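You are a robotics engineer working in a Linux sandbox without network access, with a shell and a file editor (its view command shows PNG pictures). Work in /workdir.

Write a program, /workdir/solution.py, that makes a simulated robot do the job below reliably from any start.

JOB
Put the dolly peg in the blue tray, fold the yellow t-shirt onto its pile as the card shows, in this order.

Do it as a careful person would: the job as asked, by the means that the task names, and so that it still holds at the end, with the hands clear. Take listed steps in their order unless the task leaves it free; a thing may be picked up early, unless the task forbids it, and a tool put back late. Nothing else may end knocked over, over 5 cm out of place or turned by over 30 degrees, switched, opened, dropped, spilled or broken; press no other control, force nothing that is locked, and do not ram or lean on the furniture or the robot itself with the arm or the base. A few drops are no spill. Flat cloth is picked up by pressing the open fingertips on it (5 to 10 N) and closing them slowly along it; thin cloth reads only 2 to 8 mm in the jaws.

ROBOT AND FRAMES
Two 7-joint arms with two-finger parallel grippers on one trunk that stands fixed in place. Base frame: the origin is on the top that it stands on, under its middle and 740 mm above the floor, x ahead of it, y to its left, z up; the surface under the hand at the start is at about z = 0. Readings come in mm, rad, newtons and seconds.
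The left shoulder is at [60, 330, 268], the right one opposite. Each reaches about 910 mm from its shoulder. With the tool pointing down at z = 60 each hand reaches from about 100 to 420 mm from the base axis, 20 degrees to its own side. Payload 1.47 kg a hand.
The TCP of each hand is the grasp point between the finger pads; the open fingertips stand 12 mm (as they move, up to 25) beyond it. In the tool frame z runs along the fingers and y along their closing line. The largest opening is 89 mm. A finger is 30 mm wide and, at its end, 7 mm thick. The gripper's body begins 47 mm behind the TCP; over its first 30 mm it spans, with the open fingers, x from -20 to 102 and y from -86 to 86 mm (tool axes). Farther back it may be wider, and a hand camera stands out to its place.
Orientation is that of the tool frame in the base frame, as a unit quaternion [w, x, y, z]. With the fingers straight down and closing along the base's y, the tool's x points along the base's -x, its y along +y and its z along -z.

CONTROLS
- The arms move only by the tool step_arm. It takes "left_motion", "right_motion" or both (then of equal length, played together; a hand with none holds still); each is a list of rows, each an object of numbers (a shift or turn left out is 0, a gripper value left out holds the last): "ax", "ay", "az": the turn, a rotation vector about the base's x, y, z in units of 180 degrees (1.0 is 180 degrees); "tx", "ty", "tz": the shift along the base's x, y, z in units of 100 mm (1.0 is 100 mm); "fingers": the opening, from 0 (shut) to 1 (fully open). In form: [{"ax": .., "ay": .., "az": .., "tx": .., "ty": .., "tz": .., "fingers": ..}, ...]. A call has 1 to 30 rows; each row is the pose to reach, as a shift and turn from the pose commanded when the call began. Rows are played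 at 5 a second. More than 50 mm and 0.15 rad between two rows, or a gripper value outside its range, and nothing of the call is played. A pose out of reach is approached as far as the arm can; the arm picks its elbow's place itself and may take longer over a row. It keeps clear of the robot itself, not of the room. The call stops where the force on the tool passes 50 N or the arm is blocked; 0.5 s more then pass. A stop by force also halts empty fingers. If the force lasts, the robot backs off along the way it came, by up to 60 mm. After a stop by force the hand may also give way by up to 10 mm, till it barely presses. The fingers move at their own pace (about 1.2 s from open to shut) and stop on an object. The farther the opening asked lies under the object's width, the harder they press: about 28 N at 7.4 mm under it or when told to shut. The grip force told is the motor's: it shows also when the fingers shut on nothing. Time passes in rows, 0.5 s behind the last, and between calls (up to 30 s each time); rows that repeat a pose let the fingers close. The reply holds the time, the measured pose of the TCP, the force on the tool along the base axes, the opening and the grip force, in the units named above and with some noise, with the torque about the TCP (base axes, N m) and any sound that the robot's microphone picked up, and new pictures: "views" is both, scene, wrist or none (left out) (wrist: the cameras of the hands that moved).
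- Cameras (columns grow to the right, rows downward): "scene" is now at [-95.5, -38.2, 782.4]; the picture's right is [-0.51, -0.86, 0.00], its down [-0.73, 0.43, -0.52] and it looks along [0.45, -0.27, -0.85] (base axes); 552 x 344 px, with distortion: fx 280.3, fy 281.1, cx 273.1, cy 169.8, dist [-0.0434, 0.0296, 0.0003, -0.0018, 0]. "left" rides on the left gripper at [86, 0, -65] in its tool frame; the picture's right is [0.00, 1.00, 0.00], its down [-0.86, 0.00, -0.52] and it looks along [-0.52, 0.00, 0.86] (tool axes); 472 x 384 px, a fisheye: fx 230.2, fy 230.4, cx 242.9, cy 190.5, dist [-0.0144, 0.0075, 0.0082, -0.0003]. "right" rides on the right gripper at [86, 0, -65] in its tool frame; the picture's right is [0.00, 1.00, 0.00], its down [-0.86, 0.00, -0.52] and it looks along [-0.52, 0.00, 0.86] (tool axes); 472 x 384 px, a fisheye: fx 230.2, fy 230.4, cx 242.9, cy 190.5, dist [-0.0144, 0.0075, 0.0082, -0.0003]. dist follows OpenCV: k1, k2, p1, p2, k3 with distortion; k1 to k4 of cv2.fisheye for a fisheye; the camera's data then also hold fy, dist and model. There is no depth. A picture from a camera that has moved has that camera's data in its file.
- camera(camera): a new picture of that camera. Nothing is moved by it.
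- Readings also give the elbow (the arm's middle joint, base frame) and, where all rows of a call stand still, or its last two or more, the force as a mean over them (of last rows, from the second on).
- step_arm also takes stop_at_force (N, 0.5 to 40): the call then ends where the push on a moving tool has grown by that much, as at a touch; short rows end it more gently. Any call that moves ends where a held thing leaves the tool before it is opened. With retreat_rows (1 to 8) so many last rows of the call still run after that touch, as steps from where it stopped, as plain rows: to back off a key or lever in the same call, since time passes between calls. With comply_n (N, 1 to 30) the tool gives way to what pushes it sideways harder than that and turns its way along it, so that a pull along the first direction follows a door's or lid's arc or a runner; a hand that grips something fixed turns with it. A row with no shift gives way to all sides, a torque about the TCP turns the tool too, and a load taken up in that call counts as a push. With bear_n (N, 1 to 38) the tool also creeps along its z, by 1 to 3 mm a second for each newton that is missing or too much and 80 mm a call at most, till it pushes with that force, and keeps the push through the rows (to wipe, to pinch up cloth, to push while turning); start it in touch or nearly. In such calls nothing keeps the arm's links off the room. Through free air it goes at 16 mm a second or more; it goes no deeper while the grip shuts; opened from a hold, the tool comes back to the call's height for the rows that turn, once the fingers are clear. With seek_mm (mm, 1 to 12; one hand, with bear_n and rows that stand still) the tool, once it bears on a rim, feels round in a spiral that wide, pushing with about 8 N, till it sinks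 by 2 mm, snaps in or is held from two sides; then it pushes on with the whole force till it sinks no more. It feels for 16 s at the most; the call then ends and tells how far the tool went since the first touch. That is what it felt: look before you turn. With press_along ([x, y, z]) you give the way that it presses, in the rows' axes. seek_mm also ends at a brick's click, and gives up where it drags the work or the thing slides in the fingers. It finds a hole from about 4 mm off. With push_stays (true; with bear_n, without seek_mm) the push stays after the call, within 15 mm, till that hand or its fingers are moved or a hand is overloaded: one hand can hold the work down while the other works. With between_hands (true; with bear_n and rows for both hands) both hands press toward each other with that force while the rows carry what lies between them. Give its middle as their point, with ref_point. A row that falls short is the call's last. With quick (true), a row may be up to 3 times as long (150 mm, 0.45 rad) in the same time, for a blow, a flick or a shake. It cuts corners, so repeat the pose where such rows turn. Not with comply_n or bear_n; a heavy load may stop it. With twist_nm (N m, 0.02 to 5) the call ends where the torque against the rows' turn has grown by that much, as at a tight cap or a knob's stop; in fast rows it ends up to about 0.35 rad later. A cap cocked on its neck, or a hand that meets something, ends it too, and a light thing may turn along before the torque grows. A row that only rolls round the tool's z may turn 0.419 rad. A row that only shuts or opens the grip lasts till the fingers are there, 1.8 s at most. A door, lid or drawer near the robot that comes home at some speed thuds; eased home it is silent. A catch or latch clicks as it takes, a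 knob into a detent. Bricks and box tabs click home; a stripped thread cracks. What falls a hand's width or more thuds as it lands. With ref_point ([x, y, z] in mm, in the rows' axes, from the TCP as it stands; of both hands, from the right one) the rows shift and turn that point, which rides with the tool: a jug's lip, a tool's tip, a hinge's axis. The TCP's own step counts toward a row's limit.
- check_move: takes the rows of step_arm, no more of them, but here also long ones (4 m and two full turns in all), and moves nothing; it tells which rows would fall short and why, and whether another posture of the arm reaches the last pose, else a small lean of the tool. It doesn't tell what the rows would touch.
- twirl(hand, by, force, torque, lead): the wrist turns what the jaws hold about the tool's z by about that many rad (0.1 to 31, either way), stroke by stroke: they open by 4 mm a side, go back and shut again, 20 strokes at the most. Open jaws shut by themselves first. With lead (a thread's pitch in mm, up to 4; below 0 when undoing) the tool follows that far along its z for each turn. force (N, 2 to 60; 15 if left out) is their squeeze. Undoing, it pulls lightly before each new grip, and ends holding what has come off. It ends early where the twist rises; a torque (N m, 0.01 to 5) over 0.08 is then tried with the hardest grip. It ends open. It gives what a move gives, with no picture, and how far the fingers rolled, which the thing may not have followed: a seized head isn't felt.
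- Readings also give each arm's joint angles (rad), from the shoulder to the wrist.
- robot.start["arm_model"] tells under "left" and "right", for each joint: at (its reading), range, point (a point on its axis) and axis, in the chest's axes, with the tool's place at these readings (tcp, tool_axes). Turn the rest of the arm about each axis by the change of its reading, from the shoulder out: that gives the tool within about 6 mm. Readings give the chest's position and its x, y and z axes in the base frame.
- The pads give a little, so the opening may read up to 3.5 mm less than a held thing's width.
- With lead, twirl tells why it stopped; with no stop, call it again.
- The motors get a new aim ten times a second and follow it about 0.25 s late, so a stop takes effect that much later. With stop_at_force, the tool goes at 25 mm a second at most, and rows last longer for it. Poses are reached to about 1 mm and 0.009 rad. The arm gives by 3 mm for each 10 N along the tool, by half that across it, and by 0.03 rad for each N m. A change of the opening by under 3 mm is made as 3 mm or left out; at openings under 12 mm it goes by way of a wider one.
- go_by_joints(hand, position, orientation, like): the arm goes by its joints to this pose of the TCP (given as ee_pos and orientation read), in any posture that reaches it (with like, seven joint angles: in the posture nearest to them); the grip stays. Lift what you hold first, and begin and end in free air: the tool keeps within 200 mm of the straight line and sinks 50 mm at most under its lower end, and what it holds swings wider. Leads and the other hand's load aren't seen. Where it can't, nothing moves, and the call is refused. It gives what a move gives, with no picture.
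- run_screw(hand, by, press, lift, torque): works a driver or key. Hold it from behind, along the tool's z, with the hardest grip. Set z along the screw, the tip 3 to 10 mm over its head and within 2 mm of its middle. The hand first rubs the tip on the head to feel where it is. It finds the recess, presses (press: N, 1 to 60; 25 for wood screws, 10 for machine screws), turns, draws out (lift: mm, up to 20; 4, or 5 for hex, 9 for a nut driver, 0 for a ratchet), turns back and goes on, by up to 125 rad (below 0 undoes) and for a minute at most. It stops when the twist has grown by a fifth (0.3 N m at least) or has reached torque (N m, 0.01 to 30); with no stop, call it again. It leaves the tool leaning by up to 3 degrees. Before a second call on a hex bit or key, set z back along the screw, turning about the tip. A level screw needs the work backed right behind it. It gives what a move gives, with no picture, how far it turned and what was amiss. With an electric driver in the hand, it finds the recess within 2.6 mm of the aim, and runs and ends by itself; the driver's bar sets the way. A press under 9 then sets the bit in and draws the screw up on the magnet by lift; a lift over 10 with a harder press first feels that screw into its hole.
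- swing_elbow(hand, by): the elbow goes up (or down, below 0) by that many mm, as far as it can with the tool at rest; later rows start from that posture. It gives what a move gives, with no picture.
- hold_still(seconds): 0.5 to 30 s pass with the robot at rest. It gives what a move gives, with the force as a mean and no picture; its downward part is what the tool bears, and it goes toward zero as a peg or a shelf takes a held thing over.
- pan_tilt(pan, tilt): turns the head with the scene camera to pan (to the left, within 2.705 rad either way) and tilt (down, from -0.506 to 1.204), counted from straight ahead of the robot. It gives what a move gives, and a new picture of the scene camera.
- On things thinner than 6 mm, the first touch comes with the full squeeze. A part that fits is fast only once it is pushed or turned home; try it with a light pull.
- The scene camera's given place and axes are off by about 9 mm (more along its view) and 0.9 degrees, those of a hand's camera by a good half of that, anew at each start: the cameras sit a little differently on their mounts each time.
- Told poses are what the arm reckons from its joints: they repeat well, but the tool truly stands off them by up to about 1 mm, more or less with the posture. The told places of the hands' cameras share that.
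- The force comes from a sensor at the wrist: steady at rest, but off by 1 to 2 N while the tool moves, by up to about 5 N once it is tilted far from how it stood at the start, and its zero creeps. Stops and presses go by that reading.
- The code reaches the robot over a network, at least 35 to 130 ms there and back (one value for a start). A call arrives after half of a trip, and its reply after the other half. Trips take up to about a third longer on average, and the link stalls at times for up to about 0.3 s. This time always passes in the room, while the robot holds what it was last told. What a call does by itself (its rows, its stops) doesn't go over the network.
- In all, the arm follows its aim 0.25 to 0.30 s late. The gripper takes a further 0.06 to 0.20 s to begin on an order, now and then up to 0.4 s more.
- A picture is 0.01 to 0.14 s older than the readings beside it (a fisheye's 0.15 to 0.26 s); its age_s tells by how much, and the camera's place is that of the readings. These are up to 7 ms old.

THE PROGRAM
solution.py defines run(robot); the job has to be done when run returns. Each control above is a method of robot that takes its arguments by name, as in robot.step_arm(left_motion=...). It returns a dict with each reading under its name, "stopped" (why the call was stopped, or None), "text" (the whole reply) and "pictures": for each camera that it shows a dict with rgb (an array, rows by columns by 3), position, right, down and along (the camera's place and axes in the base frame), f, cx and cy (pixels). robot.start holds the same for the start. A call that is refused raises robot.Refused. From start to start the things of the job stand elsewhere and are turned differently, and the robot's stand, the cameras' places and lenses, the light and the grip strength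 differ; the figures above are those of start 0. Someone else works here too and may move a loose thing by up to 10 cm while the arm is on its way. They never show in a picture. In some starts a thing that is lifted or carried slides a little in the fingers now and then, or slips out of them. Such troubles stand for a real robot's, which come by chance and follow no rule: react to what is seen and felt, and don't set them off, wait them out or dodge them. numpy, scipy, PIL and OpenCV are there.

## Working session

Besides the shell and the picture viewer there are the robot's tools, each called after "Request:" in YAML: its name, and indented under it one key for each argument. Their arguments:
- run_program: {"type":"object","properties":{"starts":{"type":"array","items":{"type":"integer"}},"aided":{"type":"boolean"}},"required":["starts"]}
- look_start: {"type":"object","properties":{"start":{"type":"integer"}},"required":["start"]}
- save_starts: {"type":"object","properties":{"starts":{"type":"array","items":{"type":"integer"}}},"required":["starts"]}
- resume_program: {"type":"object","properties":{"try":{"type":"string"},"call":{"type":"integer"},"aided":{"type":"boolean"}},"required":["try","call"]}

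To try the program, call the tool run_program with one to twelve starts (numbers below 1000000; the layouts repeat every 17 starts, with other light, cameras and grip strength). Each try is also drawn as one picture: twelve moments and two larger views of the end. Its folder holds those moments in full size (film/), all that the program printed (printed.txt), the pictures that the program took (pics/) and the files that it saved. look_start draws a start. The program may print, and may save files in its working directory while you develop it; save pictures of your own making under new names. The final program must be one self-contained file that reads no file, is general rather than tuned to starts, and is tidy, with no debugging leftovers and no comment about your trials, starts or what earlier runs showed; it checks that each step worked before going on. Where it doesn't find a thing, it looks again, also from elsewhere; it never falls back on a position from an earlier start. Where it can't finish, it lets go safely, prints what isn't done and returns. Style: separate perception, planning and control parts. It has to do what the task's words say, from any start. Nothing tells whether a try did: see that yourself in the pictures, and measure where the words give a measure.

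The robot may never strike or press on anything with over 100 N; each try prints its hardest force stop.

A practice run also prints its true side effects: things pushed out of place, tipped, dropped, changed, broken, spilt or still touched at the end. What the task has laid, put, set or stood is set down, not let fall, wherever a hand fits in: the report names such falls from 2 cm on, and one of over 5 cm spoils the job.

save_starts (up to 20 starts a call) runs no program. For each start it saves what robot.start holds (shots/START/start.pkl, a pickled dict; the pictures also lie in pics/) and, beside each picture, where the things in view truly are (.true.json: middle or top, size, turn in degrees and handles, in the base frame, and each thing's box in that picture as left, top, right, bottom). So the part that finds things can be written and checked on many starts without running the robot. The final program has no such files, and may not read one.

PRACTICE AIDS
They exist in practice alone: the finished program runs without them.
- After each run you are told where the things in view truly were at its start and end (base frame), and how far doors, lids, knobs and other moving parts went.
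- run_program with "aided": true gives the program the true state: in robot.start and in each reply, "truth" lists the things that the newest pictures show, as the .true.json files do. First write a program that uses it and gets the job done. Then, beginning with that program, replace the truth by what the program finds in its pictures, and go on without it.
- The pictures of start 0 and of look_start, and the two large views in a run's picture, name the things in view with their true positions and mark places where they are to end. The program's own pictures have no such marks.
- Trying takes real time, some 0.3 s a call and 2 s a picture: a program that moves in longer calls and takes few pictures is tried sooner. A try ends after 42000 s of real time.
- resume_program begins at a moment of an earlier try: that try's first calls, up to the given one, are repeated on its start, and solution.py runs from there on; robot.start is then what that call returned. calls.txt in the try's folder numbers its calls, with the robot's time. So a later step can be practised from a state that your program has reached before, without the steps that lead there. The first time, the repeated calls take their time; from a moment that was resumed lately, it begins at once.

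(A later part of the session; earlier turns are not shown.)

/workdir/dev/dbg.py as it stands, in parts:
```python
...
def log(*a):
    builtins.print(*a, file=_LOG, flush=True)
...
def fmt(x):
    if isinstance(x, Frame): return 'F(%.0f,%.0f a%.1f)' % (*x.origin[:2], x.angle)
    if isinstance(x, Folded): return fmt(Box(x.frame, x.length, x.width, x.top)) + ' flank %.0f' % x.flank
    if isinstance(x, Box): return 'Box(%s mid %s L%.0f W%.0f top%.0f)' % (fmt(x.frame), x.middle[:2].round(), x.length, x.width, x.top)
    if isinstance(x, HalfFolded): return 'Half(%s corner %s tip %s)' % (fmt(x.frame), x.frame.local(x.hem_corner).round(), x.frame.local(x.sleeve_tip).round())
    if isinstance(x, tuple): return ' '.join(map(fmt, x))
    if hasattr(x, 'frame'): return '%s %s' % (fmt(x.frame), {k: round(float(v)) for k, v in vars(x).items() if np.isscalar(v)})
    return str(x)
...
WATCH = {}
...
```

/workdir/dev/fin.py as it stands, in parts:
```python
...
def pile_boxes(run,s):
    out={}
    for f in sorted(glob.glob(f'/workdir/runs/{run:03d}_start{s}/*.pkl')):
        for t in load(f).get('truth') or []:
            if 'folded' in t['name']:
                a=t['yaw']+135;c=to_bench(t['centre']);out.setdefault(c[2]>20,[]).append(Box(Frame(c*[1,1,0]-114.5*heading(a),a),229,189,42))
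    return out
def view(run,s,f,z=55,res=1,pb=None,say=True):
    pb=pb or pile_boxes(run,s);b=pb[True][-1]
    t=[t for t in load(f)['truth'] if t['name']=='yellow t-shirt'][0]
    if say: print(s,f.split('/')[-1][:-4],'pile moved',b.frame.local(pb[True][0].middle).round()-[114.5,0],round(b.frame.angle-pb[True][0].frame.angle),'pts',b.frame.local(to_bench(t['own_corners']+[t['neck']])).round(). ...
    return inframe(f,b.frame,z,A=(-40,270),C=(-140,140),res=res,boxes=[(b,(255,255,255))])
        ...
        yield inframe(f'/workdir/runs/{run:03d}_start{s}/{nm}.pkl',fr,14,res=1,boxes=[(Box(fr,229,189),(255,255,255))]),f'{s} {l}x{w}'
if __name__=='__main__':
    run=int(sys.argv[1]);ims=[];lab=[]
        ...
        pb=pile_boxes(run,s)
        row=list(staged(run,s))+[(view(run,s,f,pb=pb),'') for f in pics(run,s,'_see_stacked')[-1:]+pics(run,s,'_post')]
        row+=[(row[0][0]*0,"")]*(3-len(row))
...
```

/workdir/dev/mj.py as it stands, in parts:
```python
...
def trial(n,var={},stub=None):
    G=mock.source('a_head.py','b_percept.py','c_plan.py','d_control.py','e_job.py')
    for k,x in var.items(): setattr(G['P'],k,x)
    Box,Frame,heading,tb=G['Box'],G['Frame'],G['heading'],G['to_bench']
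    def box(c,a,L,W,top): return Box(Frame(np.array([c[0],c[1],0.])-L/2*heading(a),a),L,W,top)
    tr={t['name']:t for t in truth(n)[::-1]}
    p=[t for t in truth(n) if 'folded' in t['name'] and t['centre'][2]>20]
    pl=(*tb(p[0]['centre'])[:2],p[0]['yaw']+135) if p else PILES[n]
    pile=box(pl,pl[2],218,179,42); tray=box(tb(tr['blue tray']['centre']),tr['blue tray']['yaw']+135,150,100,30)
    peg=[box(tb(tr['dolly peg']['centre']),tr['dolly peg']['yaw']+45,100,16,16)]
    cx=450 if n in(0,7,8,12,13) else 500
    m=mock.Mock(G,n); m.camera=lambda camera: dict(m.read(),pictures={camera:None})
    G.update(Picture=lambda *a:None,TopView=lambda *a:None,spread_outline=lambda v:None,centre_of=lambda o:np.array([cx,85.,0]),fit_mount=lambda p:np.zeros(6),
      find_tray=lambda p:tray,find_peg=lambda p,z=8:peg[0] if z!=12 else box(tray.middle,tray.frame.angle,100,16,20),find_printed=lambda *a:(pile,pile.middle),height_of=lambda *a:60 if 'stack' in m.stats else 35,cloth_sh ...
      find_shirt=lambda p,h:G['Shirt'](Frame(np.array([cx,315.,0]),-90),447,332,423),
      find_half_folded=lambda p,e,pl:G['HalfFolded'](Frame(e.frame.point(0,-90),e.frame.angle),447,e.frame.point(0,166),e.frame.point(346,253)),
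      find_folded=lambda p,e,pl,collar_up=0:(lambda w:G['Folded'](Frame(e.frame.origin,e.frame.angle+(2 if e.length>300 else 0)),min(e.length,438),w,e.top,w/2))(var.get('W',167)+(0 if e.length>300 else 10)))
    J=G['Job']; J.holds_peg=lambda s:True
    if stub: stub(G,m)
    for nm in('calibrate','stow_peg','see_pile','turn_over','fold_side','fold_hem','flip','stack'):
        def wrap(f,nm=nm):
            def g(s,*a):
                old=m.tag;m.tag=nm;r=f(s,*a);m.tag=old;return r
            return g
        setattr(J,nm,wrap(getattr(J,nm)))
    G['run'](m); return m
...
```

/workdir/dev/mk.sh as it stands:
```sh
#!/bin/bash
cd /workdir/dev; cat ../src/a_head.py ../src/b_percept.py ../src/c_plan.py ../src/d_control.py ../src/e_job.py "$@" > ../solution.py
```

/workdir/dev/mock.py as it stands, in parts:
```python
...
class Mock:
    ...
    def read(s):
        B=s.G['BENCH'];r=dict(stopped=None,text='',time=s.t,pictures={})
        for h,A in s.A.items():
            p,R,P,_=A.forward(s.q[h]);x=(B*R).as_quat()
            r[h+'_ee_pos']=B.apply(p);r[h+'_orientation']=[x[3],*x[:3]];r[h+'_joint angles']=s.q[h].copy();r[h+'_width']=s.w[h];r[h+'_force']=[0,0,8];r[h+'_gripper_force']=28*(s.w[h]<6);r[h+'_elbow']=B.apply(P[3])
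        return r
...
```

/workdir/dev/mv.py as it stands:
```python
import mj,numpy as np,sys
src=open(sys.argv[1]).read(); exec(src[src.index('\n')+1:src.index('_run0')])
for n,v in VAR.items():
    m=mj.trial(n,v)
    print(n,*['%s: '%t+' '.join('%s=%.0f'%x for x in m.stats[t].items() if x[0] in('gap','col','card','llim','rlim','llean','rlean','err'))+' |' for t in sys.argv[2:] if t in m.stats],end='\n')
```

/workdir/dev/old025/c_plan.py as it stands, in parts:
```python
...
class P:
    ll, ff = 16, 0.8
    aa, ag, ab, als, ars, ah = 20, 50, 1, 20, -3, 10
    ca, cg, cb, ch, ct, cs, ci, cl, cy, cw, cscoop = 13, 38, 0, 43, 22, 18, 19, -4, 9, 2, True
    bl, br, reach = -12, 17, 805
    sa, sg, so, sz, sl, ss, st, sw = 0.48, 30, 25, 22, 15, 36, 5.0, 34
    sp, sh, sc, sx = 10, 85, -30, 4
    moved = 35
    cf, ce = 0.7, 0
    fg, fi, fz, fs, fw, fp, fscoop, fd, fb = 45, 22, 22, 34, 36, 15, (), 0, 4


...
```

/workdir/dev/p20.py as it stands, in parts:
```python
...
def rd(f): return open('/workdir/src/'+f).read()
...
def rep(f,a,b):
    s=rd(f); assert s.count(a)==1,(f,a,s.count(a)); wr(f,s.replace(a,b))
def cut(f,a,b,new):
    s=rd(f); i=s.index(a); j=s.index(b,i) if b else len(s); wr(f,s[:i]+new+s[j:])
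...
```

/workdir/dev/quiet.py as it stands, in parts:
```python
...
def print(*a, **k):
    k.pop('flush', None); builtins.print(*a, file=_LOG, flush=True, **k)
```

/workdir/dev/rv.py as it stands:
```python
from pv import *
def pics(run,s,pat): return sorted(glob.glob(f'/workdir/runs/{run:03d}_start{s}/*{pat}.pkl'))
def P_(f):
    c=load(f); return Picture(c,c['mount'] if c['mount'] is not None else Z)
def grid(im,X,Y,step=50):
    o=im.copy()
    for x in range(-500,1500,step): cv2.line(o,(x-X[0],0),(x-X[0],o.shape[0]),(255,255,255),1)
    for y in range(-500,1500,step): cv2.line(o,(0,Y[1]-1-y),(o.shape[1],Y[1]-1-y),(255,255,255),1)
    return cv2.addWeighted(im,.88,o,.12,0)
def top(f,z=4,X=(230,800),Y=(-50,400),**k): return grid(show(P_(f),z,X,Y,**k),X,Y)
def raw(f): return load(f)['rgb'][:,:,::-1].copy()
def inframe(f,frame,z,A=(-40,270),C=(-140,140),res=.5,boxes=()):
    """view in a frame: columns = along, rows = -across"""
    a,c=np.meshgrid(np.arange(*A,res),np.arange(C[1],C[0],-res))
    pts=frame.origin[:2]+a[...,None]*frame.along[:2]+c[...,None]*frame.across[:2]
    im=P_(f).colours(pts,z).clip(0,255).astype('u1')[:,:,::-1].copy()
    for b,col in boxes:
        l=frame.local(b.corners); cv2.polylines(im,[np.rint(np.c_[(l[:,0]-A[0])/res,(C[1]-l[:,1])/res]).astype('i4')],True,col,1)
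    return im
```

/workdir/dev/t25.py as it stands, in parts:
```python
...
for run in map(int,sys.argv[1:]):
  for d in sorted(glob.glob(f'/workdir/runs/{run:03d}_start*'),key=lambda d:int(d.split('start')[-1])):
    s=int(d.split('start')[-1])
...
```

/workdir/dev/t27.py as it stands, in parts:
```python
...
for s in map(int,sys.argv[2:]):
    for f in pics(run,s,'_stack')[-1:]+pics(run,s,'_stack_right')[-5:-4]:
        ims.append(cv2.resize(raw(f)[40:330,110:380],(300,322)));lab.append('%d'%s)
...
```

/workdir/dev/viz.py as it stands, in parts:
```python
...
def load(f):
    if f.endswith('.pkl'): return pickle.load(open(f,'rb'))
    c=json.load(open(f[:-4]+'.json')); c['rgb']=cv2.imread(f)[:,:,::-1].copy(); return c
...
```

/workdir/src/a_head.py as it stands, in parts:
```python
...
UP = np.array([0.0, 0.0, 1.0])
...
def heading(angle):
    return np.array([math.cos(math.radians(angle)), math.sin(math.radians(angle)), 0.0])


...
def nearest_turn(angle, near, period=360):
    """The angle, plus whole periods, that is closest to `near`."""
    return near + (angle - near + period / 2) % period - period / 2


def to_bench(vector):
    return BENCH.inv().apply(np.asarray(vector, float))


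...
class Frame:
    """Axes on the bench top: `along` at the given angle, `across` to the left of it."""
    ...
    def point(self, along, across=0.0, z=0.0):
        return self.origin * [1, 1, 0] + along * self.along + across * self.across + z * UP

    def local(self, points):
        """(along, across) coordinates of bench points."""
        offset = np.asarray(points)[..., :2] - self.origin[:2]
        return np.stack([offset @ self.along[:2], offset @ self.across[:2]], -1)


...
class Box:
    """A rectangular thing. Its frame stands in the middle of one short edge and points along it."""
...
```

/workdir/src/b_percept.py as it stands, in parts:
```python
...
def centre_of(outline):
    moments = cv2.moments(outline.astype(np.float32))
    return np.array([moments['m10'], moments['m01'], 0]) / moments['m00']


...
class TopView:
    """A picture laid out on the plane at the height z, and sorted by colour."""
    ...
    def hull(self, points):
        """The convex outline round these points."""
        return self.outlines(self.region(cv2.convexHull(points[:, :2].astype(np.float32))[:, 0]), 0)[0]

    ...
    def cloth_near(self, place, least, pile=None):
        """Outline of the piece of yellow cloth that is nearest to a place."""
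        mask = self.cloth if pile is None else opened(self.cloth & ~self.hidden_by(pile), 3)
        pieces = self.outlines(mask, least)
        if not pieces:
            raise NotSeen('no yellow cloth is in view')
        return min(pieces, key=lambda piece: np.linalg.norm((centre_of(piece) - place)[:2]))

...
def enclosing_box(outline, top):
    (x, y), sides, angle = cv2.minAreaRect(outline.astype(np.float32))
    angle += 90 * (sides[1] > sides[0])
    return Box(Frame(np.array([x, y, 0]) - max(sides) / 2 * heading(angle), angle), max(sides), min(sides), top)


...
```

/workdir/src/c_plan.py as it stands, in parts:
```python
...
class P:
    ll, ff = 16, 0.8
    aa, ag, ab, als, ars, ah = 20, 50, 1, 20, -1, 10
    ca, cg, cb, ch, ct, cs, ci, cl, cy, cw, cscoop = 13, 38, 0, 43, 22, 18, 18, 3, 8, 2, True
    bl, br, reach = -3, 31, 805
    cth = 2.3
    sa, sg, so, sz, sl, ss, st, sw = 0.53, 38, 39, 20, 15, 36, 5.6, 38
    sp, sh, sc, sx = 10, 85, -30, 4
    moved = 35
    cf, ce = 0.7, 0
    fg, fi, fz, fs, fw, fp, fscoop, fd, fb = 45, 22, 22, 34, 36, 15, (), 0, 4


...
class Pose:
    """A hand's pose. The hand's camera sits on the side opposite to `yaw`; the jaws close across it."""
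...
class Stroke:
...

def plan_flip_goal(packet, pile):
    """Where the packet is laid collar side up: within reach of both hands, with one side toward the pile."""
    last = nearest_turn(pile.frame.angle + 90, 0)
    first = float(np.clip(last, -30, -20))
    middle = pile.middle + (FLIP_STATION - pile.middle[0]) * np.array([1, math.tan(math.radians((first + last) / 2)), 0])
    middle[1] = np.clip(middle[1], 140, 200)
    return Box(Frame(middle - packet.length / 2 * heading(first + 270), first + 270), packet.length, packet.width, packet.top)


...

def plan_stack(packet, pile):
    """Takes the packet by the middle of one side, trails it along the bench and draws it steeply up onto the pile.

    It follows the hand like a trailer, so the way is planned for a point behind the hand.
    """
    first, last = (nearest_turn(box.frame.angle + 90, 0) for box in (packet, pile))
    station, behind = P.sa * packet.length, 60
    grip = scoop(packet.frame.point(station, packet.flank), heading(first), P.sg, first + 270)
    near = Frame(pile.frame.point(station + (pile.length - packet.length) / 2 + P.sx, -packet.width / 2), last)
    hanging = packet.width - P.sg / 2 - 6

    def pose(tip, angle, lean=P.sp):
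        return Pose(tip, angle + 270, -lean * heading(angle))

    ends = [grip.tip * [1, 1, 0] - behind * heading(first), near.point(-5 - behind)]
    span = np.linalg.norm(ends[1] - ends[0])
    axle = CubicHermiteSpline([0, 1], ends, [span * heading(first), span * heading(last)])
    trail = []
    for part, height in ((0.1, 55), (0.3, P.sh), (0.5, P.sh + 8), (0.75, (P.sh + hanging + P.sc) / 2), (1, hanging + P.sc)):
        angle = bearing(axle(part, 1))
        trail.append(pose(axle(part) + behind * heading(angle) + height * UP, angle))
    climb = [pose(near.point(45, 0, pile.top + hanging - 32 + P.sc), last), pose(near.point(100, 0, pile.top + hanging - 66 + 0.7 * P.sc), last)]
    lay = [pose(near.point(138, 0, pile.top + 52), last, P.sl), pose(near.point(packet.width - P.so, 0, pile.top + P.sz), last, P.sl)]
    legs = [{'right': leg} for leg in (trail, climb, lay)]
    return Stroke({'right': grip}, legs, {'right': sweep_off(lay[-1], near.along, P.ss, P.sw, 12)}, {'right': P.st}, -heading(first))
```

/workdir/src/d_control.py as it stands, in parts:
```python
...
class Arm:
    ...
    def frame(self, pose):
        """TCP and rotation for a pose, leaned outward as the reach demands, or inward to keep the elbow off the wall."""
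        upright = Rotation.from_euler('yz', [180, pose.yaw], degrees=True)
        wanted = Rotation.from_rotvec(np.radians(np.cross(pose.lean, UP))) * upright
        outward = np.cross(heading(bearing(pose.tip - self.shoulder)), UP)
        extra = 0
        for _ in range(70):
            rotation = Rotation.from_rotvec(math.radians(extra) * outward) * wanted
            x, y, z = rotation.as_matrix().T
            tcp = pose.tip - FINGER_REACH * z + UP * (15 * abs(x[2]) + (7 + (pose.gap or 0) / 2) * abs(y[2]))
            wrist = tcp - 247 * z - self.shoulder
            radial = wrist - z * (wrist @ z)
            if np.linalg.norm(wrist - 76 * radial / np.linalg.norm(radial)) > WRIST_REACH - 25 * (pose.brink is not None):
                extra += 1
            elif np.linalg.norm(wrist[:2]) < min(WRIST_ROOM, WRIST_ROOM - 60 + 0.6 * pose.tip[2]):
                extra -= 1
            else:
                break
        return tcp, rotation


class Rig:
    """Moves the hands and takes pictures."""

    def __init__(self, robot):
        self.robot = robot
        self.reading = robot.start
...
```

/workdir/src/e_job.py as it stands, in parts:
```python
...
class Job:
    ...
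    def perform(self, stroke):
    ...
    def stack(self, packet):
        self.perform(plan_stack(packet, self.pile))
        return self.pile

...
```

View /workdir/dev/m2.png

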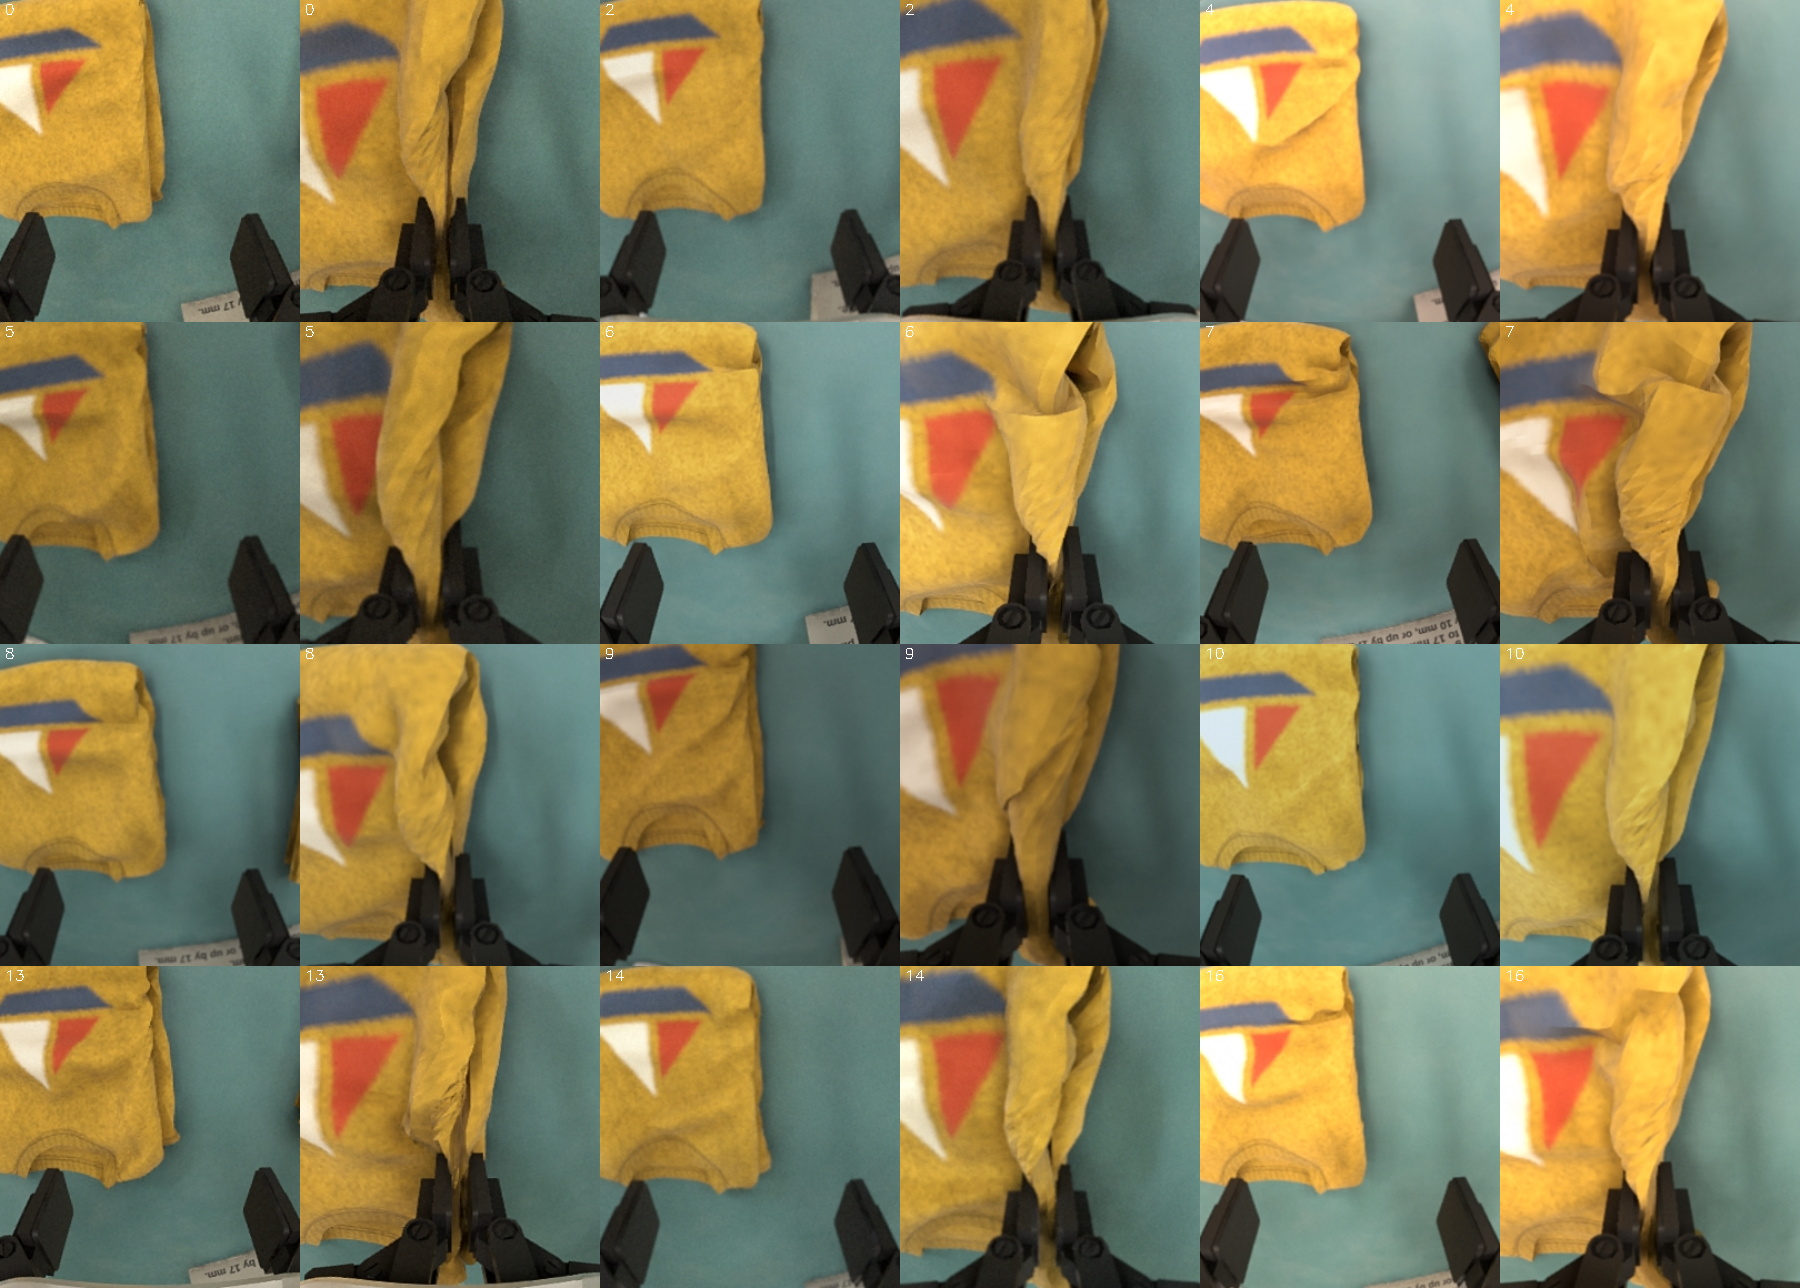

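```bash
cd /workdir/dev; export PYTHONPATH=.:$PYTHONPATH; cat > t28.py <<'E'
"""final outline against the true pile: size, edges, turn"""
from fin import *
def final(run,s,pb=None,z=58):
    pb=pb or pile_boxes(run,s); b=pb[True][-1]
    f=pics(run,s,'_see_stacked')[-1]; v=TopView(P_(f),z)
    o=v.cloth_near(b.middle,15000); h=v.hull(o); l=b.frame.local(h)
    # print: direction of the mast and hull
    im=inframe(f,b.frame,66,A=(-40,270),C=(-140,140),res=1).astype(float)+1; B,G,R=im.transpose(2,0,1)
    ins=cv2.erode(((R>1.0*G)|(B>1.05*G)|(im.min(-1)>0.8*im.max(-1))).astype('u1'),np.ones((9,9)))>0
    red=(R>1.75*G)&(B>0.3*G); navy=(B>0.72*R)&(B>0.98*G)&(G<1.22*R)&(im.max(-1)<0.8*np.percentile(R,90))
    m=cv2.morphologyEx((navy&ins).astype('u1'),cv2.MORPH_OPEN,np.ones((5,5))); m[:,130:]=0; m[:50]=0; m[230:]=0
    n,lab,st,ce=cv2.connectedComponentsWithStats(m); k=1+np.argmax(st[1:,4]); ys,xs=np.nonzero(lab==k)
    ang=math.degrees(math.atan(np.polyfit(ys,xs,1)[0]))
    e=enclosing_box(h,0); ea=nearest_turn(e.frame.angle-b.frame.angle,0,90)
    rel=load(pics(run,s,'_stack_right')[-2]); zz=to_bench(0.86*np.array(rel['along'])-0.52*np.array(rel['down']))
    lean=np.degrees(np.arcsin([zz@b.frame.along,zz@b.frame.across]))
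    d=(b.middle-[276,-191,0]); t=[t for t in load(f)['truth'] if t['name']=='yellow t-shirt'][0]
    print('%2d %2d lean %4.0f %3.0f d %.0f out %.2f | hull angle %5.1f rect %5.1f %.0fx%.0f | along %4.0f..%.0f across %4.0f..%.0f cen %s top %.0f'%(run,s,*lean,np.linalg.norm(d),d@b.frame.along/np.linalg.norm(d),ang,ea,e.length,e.width,l[:,0].min(),l[:,0].max(),l[:,1].min(),l[:,1].max(),b.frame.local(centre_of(h)).round(),t['top_z']))
if __name__=='__main__':
  for run in map(int,sys.argv[1:]):
    for d in sorted(glob.glob(f'/workdir/runs/{run:03d}_start*'),key=lambda d:int(d.split('start')[-1])):
        try: final(run,int(d.split('start')[-1]))
        except Exception as e: print(d,repr(e)[:50])
E
python t28.py 25 26; grep -h -A12 "== see_stacked" ../runs/026_start{0,7,13,14}/log.txt | grep "find_printed\|height"; grep -h "== stack" -B14 ../runs/026_start{0,7,13,14}/log.txt | grep "find_printed\|height"
```

```text
25  0 lean  -13  -4 d 696 out -0.82 | hull angle  -9.4 rect  -5.0 235x193 | along  -17..226 across  -95..102 cen [107.   5.] top 79
25  1 lean  -14   6 d 711 out -0.60 | hull angle  -1.2 rect  -4.4 220x197 | along   -1..222 across  -98..101 cen [111.   5.] top 80
/workdir/runs/025_start2 IndexError('list index out of range')
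25  4 lean  -18  18 d 759 out -0.52 | hull angle  -8.7 rect  -4.8 222x188 | along   -7..223 across  -93..99 cen [108.   5.] top 81
25 14 lean  -21  17 d 765 out -0.59 | hull angle -12.1 rect  -7.8 225x199 | along  -11..218 across  -99..108 cen [107.   8.] top 79
25 16 lean  -21  24 d 778 out -0.51 | hull angle   6.3 rect   3.0 269x245 | along  -10..233 across -174..98 cen [111. -28.] top 82
26  0 lean  -11  -6 d 696 out -0.82 | hull angle   2.2 rect   0.7 232x205 | along   -1..231 across -105..100 cen [115.  -2.] top 82
26  2 lean   -8   2 d 684 out -0.45 | hull angle   9.0 rect   5.0 228x209 | along   10..239 across -110..101 cen [122.  -7.] top 82
26  4 lean  -18  17 d 759 out -0.52 | hull angle   3.4 rect  -1.1 223x215 | along    0..223 across -110..105 cen [111.   1.] top 81
26  5 lean   -5  20 d 734 out -0.18 | hull angle   7.6 rect   1.4 232x214 | along    7..240 across  -98..116 cen [122.   5.] top 88
26  6 lean    4  24 d 751 out 0.10 | hull angle   4.2 rect   8.9 232x218 | along   12..245 across -107..112 cen [125.  -3.] top 80
26  7 lean   -1  16 d 716 out -0.04 | hull angle  11.1 rect   0.7 232x225 | along    9..242 across -103..121 cen [125.   4.] top 81
26  8 lean   -7   3 d 667 out -0.37 | hull angle   7.6 rect   5.8 230x227 | along    8..238 across -115..113 cen [123.  -5.] top 81
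26  9 lean  -16   2 d 729 out -0.74 | hull angle   4.6 rect  -2.8 226x203 | along    7..232 across  -97..107 cen [118.   4.] top 89
26 10 lean  -21   2 d 758 out -0.83 | hull angle  -1.7 rect  -1.7 229x209 | along    6..235 across -107..101 cen [121.  -3.] top 91
26 13 lean   -8  -9 d 684 out -0.85 | hull angle   7.1 rect   2.8 227x224 | along    8..239 across -114..109 cen [124.  -9.] top 82
26 14 lean  -19  15 d 765 out -0.59 | hull angle  -2.0 rect  -3.7 220x201 | along    2..226 across -102..100 cen [114.   1.] top 80
26 16 lean  -20  23 d 783 out -0.51 | hull angle   3.3 rect   1.0 232x223 | along   -2..231 across -112..110 cen [115.   0.] top 79
    find_printed -> Box(F(951,234 a-119.3) mid [894. 132.] L233 W204 top45) [922.1 189.4   0. ]
    find_printed -> Box(F(946,240 a-117.6) mid [890. 133.] L241 W201 top45) [918.2 197.6   0. ]
    height_of -> 68.324181451298
    find_printed -> Box(F(942,233 a-117.7) mid [890. 132.] L227 W190 top65) [916.6 193.6   0. ]
    find_printed -> Box(F(845,249 a-56.9) mid [911. 147.] L243 W212 top45) [886.  187.4   0. ]
    find_printed -> Box(F(852,242 a-57.8) mid [915. 142.] L236 W218 top45) [882.8 193.3   0. ]
    height_of -> 62.29557071913058
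    find_printed -> Box(F(854,238 a-57.9) mid [914. 142.] L227 W209 top59) [883.6 191.3   0. ]
    find_printed -> Box(F(932,217 a-114.8) mid [880. 106.] L246 W213 top45) [905.  163.8   0. ]
    find_printed -> Box(F(931,212 a-116.6) mid [878. 107.] L235 W219 top45) [901.2 170.5   0. ]
    height_of -> 65.05282636208094
    find_printed -> Box(F(928,207 a-116.4) mid [878. 107.] L223 W209 top62) [900.2 167.6   0. ]
    find_printed -> Box(F(993,254 a-101.9) mid [969. 141.] L230 W203 top45) [983.9 211.5   0. ]
    find_printed -> Box(F(988,256 a-101.5) mid [965. 144.] L229 W199 top45) [980.  217.8   0. ]
    height_of -> 64.32395438054749
    find_printed -> Box(F(987,250 a-101.5) mid [965. 143.] L218 W189 top61) [978.9 214.4   0. ]
    find_printed -> Box(F(943,236 a-116.3) mid [895. 139.] L216 W175 top45) [918.4 205.7   0. ]
    find_printed -> Box(F(943,229 a-116.6) mid [896. 134.] L213 W175 top45) [919.6 203.1   0. ]
    height_of -> 37.003656805143805
    find_printed -> Box(F(945,232 a-116.6) mid [896. 134.] L219 W180 top34) [920.6 205.5   0. ]
    find_printed -> Box(F(852,256 a-63.5) mid [901. 159.] L218 W173 top45) [862.8 214.5   0. ]
    find_printed -> Box(F(858,246 a-63.4) mid [905. 151.] L212 W174 top45) [864.4 211.2   0. ]
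    height_of -> 34.49493504658701
    find_printed -> Box(F(856,249 a-63.3) mid [905. 151.] L220 W181 top31) [863.2 213.6   0. ]
    find_printed -> Box(F(947,209 a-121.4) mid [891. 117.] L215 W175 top45) [920.8 181.8   0. ]
    find_printed -> Box(F(947,202 a-121.5) mid [891. 112.] L212 W174 top45) [921.4 178.8   0. ]
    height_of -> 36.26689142832193
    find_printed -> Box(F(949,205 a-121.6) mid [892. 112.] L218 W180 top33) [922.9 181.1   0. ]
    find_printed -> Box(F(981,258 a-99.1) mid [964. 150.] L217 W174 top45) [967.1 219.4   0. ]
    find_printed -> Box(F(982,247 a-99.5) mid [965. 143.] L212 W174 top45) [967.5 216.2   0. ]
    height_of -> 36.34628645187398
    find_printed -> Box(F(983,251 a-99.5) mid [965. 143.] L219 W180 top33) [968.2 218.8   0. ]
```

```bash
cd /workdir/dev; for s in 16 6 14 0 10; do echo $s; awk '/HELD stack/,/== see_stacked/' ../runs/026_start$s/log.txt | grep -E "^  (step|bear)" | sed 's/ l \[.*| r/ r/' | cut -c1-110 | tail -6; done
```

```text
16
  step #188 t=256.9 real=5788 r [860 168 149] F[0 0 0] w6.8 q7=-1.03 eY-66
  step #190 t=258.6 real=5884 r [966 162 134] F[ 0  0 -1] w6.8 q7=-1.13 eY-76
  step #192 t=259.9 real=5957 r [1029  161   72] F[0 0 1] w6.8 q7=-1.27 eY-84
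  step #194 t=261.1 real=6059 r [1039  160   71] F[0 0 0] w35.6 q7=-1.27 eY-84
  step #195 t=262.4 real=6131 r [1067  158   81] F[0 0 0] w35.6 q7=-1.33 eY-88
  step #196 t=263.7 real=6166 r [1047  160  158] F[ 0 -1  0] w35.6 q7=-1.26 eY-90
6
  step #192 t=259.9 real=6187 r [886  35 141] F[0 0 0] w6.3 q7=-1.68 eY-101
  step #194 t=261.5 real=6251 r [978  86 125] F[0 0 0] w6.3 q7=-1.65 eY-92
  step #196 t=262.7 real=6302 r [1029  113   69] F[1 0 2] w6.3 q7=-1.62 eY-85
  step #198 t=264.0 real=6350 r [1036  117   67] F[ 0 -1  1] w36.3 q7=-1.61 eY-84
  step #199 t=265.1 real=6388 r [1061  130   78] F[ 1 -1  1] w36.3 q7=-1.59 eY-82
  step #200 t=266.4 real=6423 r [1043  120  153] F[1 0 0] w36.3 q7=-1.61 eY-88
14
  step #189 t=255.4 real=5676 r [864 149 139] F[0 0 0] w6.8 q7=-0.94 eY-72
  step #191 t=256.9 real=5770 r [967 132 124] F[ 0  0 -1] w6.8 q7=-1.06 eY-86
  step #193 t=258.3 real=5862 r [1020  123   69] F[1 0 0] w6.8 q7=-1.18 eY-95
  step #195 t=259.5 real=5922 r [1031  122   74] F[0 0 0] w36.0 q7=-1.20 eY-97
  step #196 t=260.8 real=5971 r [1057  117   80] F[0 0 0] w36.0 q7=-1.23 eY-99
  step #197 t=262.3 real=6066 r [1038  120  155] F[0 0 0] w36.0 q7=-1.19 eY-102
0
  step #190 t=264.4 real=6056 r [802 169 136] F[1 0 0] w7.2 q7=-0.60 eY-70
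  step #192 t=265.9 real=6177 r [895 123 122] F[0 0 0] w7.2 q7=-0.73 eY-82
  step #194 t=268.0 real=6268 r [942  99  67] F[1 0 1] w7.2 q7=-0.86 eY-98
  step #196 t=270.2 real=6322 r [951  94  65] F[1 0 1] w36.0 q7=-0.89 eY-103
  step #197 t=271.4 real=6345 r [975  82  69] F[1 0 1] w36.0 q7=-0.92 eY-108
  step #198 t=272.8 real=6378 r [958  91 146] F[1 0 1] w36.0 q7=-0.87 eY-108
10
  step #192 t=265.9 real=6332 r [878 153 136] F[0 0 0] w6.8 q7=-0.58 eY-73
  step #194 t=267.5 real=6394 r [966  99 123] F[-1  0 -1] w6.8 q7=-0.75 eY-98
  step #196 t=269.6 real=6475 r [1010   73   69] F[0 0 0] w6.8 q7=-0.89 eY-115
  step #198 t=271.0 real=6509 r [1020   65   68] F[0 0 0] w36.0 q7=-0.92 eY-120
  step #199 t=272.2 real=6531 r [1041   52   73] F[0 0 0] w36.0 q7=-0.96 eY-125
  step #200 t=273.5 real=6558 r [1025   62  150] F[0 0 0] w36.0 q7=-0.90 eY-124
```

```bash
cd /workdir/dev; export PYTHONPATH=.:$PYTHONPATH; ls ../shots | tr '\n' ' '; mkdir -p old026; cp ../src/* old026/; cat > p27.py <<'E'
from p20 import *
rep('c_plan.py','20, 50, 1, 20, -1, 10','20, 50, 1, 20, -3, 10')
rep('c_plan.py','13, 38, 0, 43, 22, 18, 18, 3, 8, 2, True','15, 42, 0, 43, 22, 18, 18, 1, 5, 2, True')
rep('c_plan.py','bl, br, reach = -3, 31, 805','bl, br, reach = -5, 24, 805')
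rep('c_plan.py','0.53, 38, 39, 20, 15, 36, 5.6, 38','0.525, 34, 32, 20, 15, 36, 5.6, 38')
rep('c_plan.py','sp, sh, sc, sx = 10, 85, -30, 4','sp, sh, sc, sx, sq = 10, 85, -30, -5.5, -4')
rep('c_plan.py','''def plan_stack(packet, pile):
''','''def plan_stack_goal(packet, pile, lean_in):
    """Where the packet is aimed. A hand that must lean to reach the pile lays it down shifted and turned by that lean."""
    frame = pile.frame
    lean = lean_in(Pose(frame.point(pile.length / 2, 55, pile.top + P.sz), frame.angle, -P.sl * frame.across))
    along, across = lean @ frame.along, lean @ frame.across
    middle = frame.point(pile.length / 2 + P.sx - 0.58 * along, -0.35 * across)
    angle = frame.angle + P.sq - 0.3 * along
    return Box(Frame(middle - packet.length / 2 * heading(angle), angle), packet.length, packet.width, pile.top)


def plan_stack(packet, goal):
''')
cut('c_plan.py','    first, last = (nearest_turn(box.frame.angle + 90, 0) for box in (packet, pile))',None,
 rd('c_plan.py')[rd('c_plan.py').index('    first, last = (nearest_turn(box.frame.angle + 90, 0) for box in (packet, pile))'):].replace('(packet, pile)','(packet, goal)').replace('pile.frame.point(station + (pile.length - packet.length) / 2 + P.sx, ','goal.frame.point(station, ').replace('pile.top','goal.top'))
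rep('d_control.py','''        return tcp, rotation


class Rig''','''        return tcp, rotation

    def lean(self, pose):
        """The lean that the hand really takes in a pose."""
        return np.degrees(np.arcsin(self.frame(pose)[1].apply(UP) * [1, 1, 0]))


class Rig''')
rep('e_job.py','''        self.perform(plan_stack(packet, self.pile))''','''        self.perform(plan_stack(packet, plan_stack_goal(packet, self.pile, self.rig.arms['right'].lean)))''')
E
python p27.py; cat > e16.py <<'E'
WATCH.update(stack=['right'])
G2 = dict(sg=29, so=30, sw=36)
VAR = {0: dict(), 1: dict(G2), 2: dict(cy=1), 3: dict(G2, cy=1), 6: {}, 7: {}, 10: {}, 14: {}, 16: {}}
_run0 = run
_g0 = plan_stack_goal
def plan_stack_goal(*a):
    g = _g0(*a); log('    goal', fmt(g), 'pile', fmt(a[1])); return g
def run(robot):
    n = int(robot.start['pictures']['right']['rgb'].sum()) % 4; v = VAR.get(n, {}); log('variant', n, v)
    for k, x in v.items(): setattr(P, k, x)
    try:
        _run0(robot)
    except Exception: log(traceback.format_exc()); raise
E
python mv.py e16.py stack; python - <<'E'
import mj,numpy as np
def stub(G,m):
    g0=G['plan_stack_goal']
    def g(p,pl,l):
        def l2(pose):
            x=l(pose); print('lean',np.round([x@pl.frame.along,x@pl.frame.across]),end=' '); return x
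        o=g0(p,pl,l2); print(pl.frame.local(o.middle).round()-[109,0],round(o.frame.angle-pl.frame.angle,1)); return o
    G['plan_stack_goal']=g
for n in (0,2,6,7,10,13,14,16): print(n,end=' '); mj.trial(n,{},stub)
E
```

```text
0 1 10 11 12 13 14 15 16 2 3 4 5 6 7 8 9 0 stack: gap=331 col=338 card=62 llim=112 llean=-0 rlim=90 rlean=-20 err=-0 |
1 stack: gap=332 col=337 card=59 llim=112 llean=-0 rlim=90 rlean=-21 err=-0 |
2 stack: gap=367 col=338 card=57 llim=112 llean=-0 rlim=89 rlean=-20 err=-0 |
3 stack: gap=332 col=338 card=65 llim=112 llean=-0 rlim=89 rlean=-21 err=-0 |
6 stack: gap=367 col=338 card=66 llim=112 llean=-0 rlim=89 rlean=-32 err=-0 |
7 stack: gap=367 col=338 card=80 llim=112 llean=-0 rlim=89 rlean=-24 err=-0 |
10 stack: gap=330 col=338 card=47 llim=112 llean=-0 rlim=90 rlean=-25 err=-0 |
14 stack: gap=332 col=338 card=59 llim=112 llean=-0 rlim=90 rlean=-33 err=-0 |
16 stack: gap=332 col=338 card=63 llim=112 llean=-0 rlim=90 rlean=-38 err=-0 |
0 lean [-12.  -6.] [1. 2.] -0.5
2 lean [-8.  3.] [-1. -1.] -1.5
6 lean [ 4. 22.] [-8. -8.] -5.1
7 lean [-1. 14.] [-5. -5.] -3.7
10 lean [-21.   0.] [ 7. -0.] 2.4
13 lean [-10.  -8.] [0. 3.] -1.1
14 lean [-20.  15.] [ 6. -5.] 2.1
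16 lean [-20.  22.] [ 6. -8.] 1.9
```

```bash
cd /workdir/dev; ./mk.sh dbg.py e16.py; python -c "import ast;ast.parse(open('/workdir/solution.py').read())"
```

```text
(no output)
```

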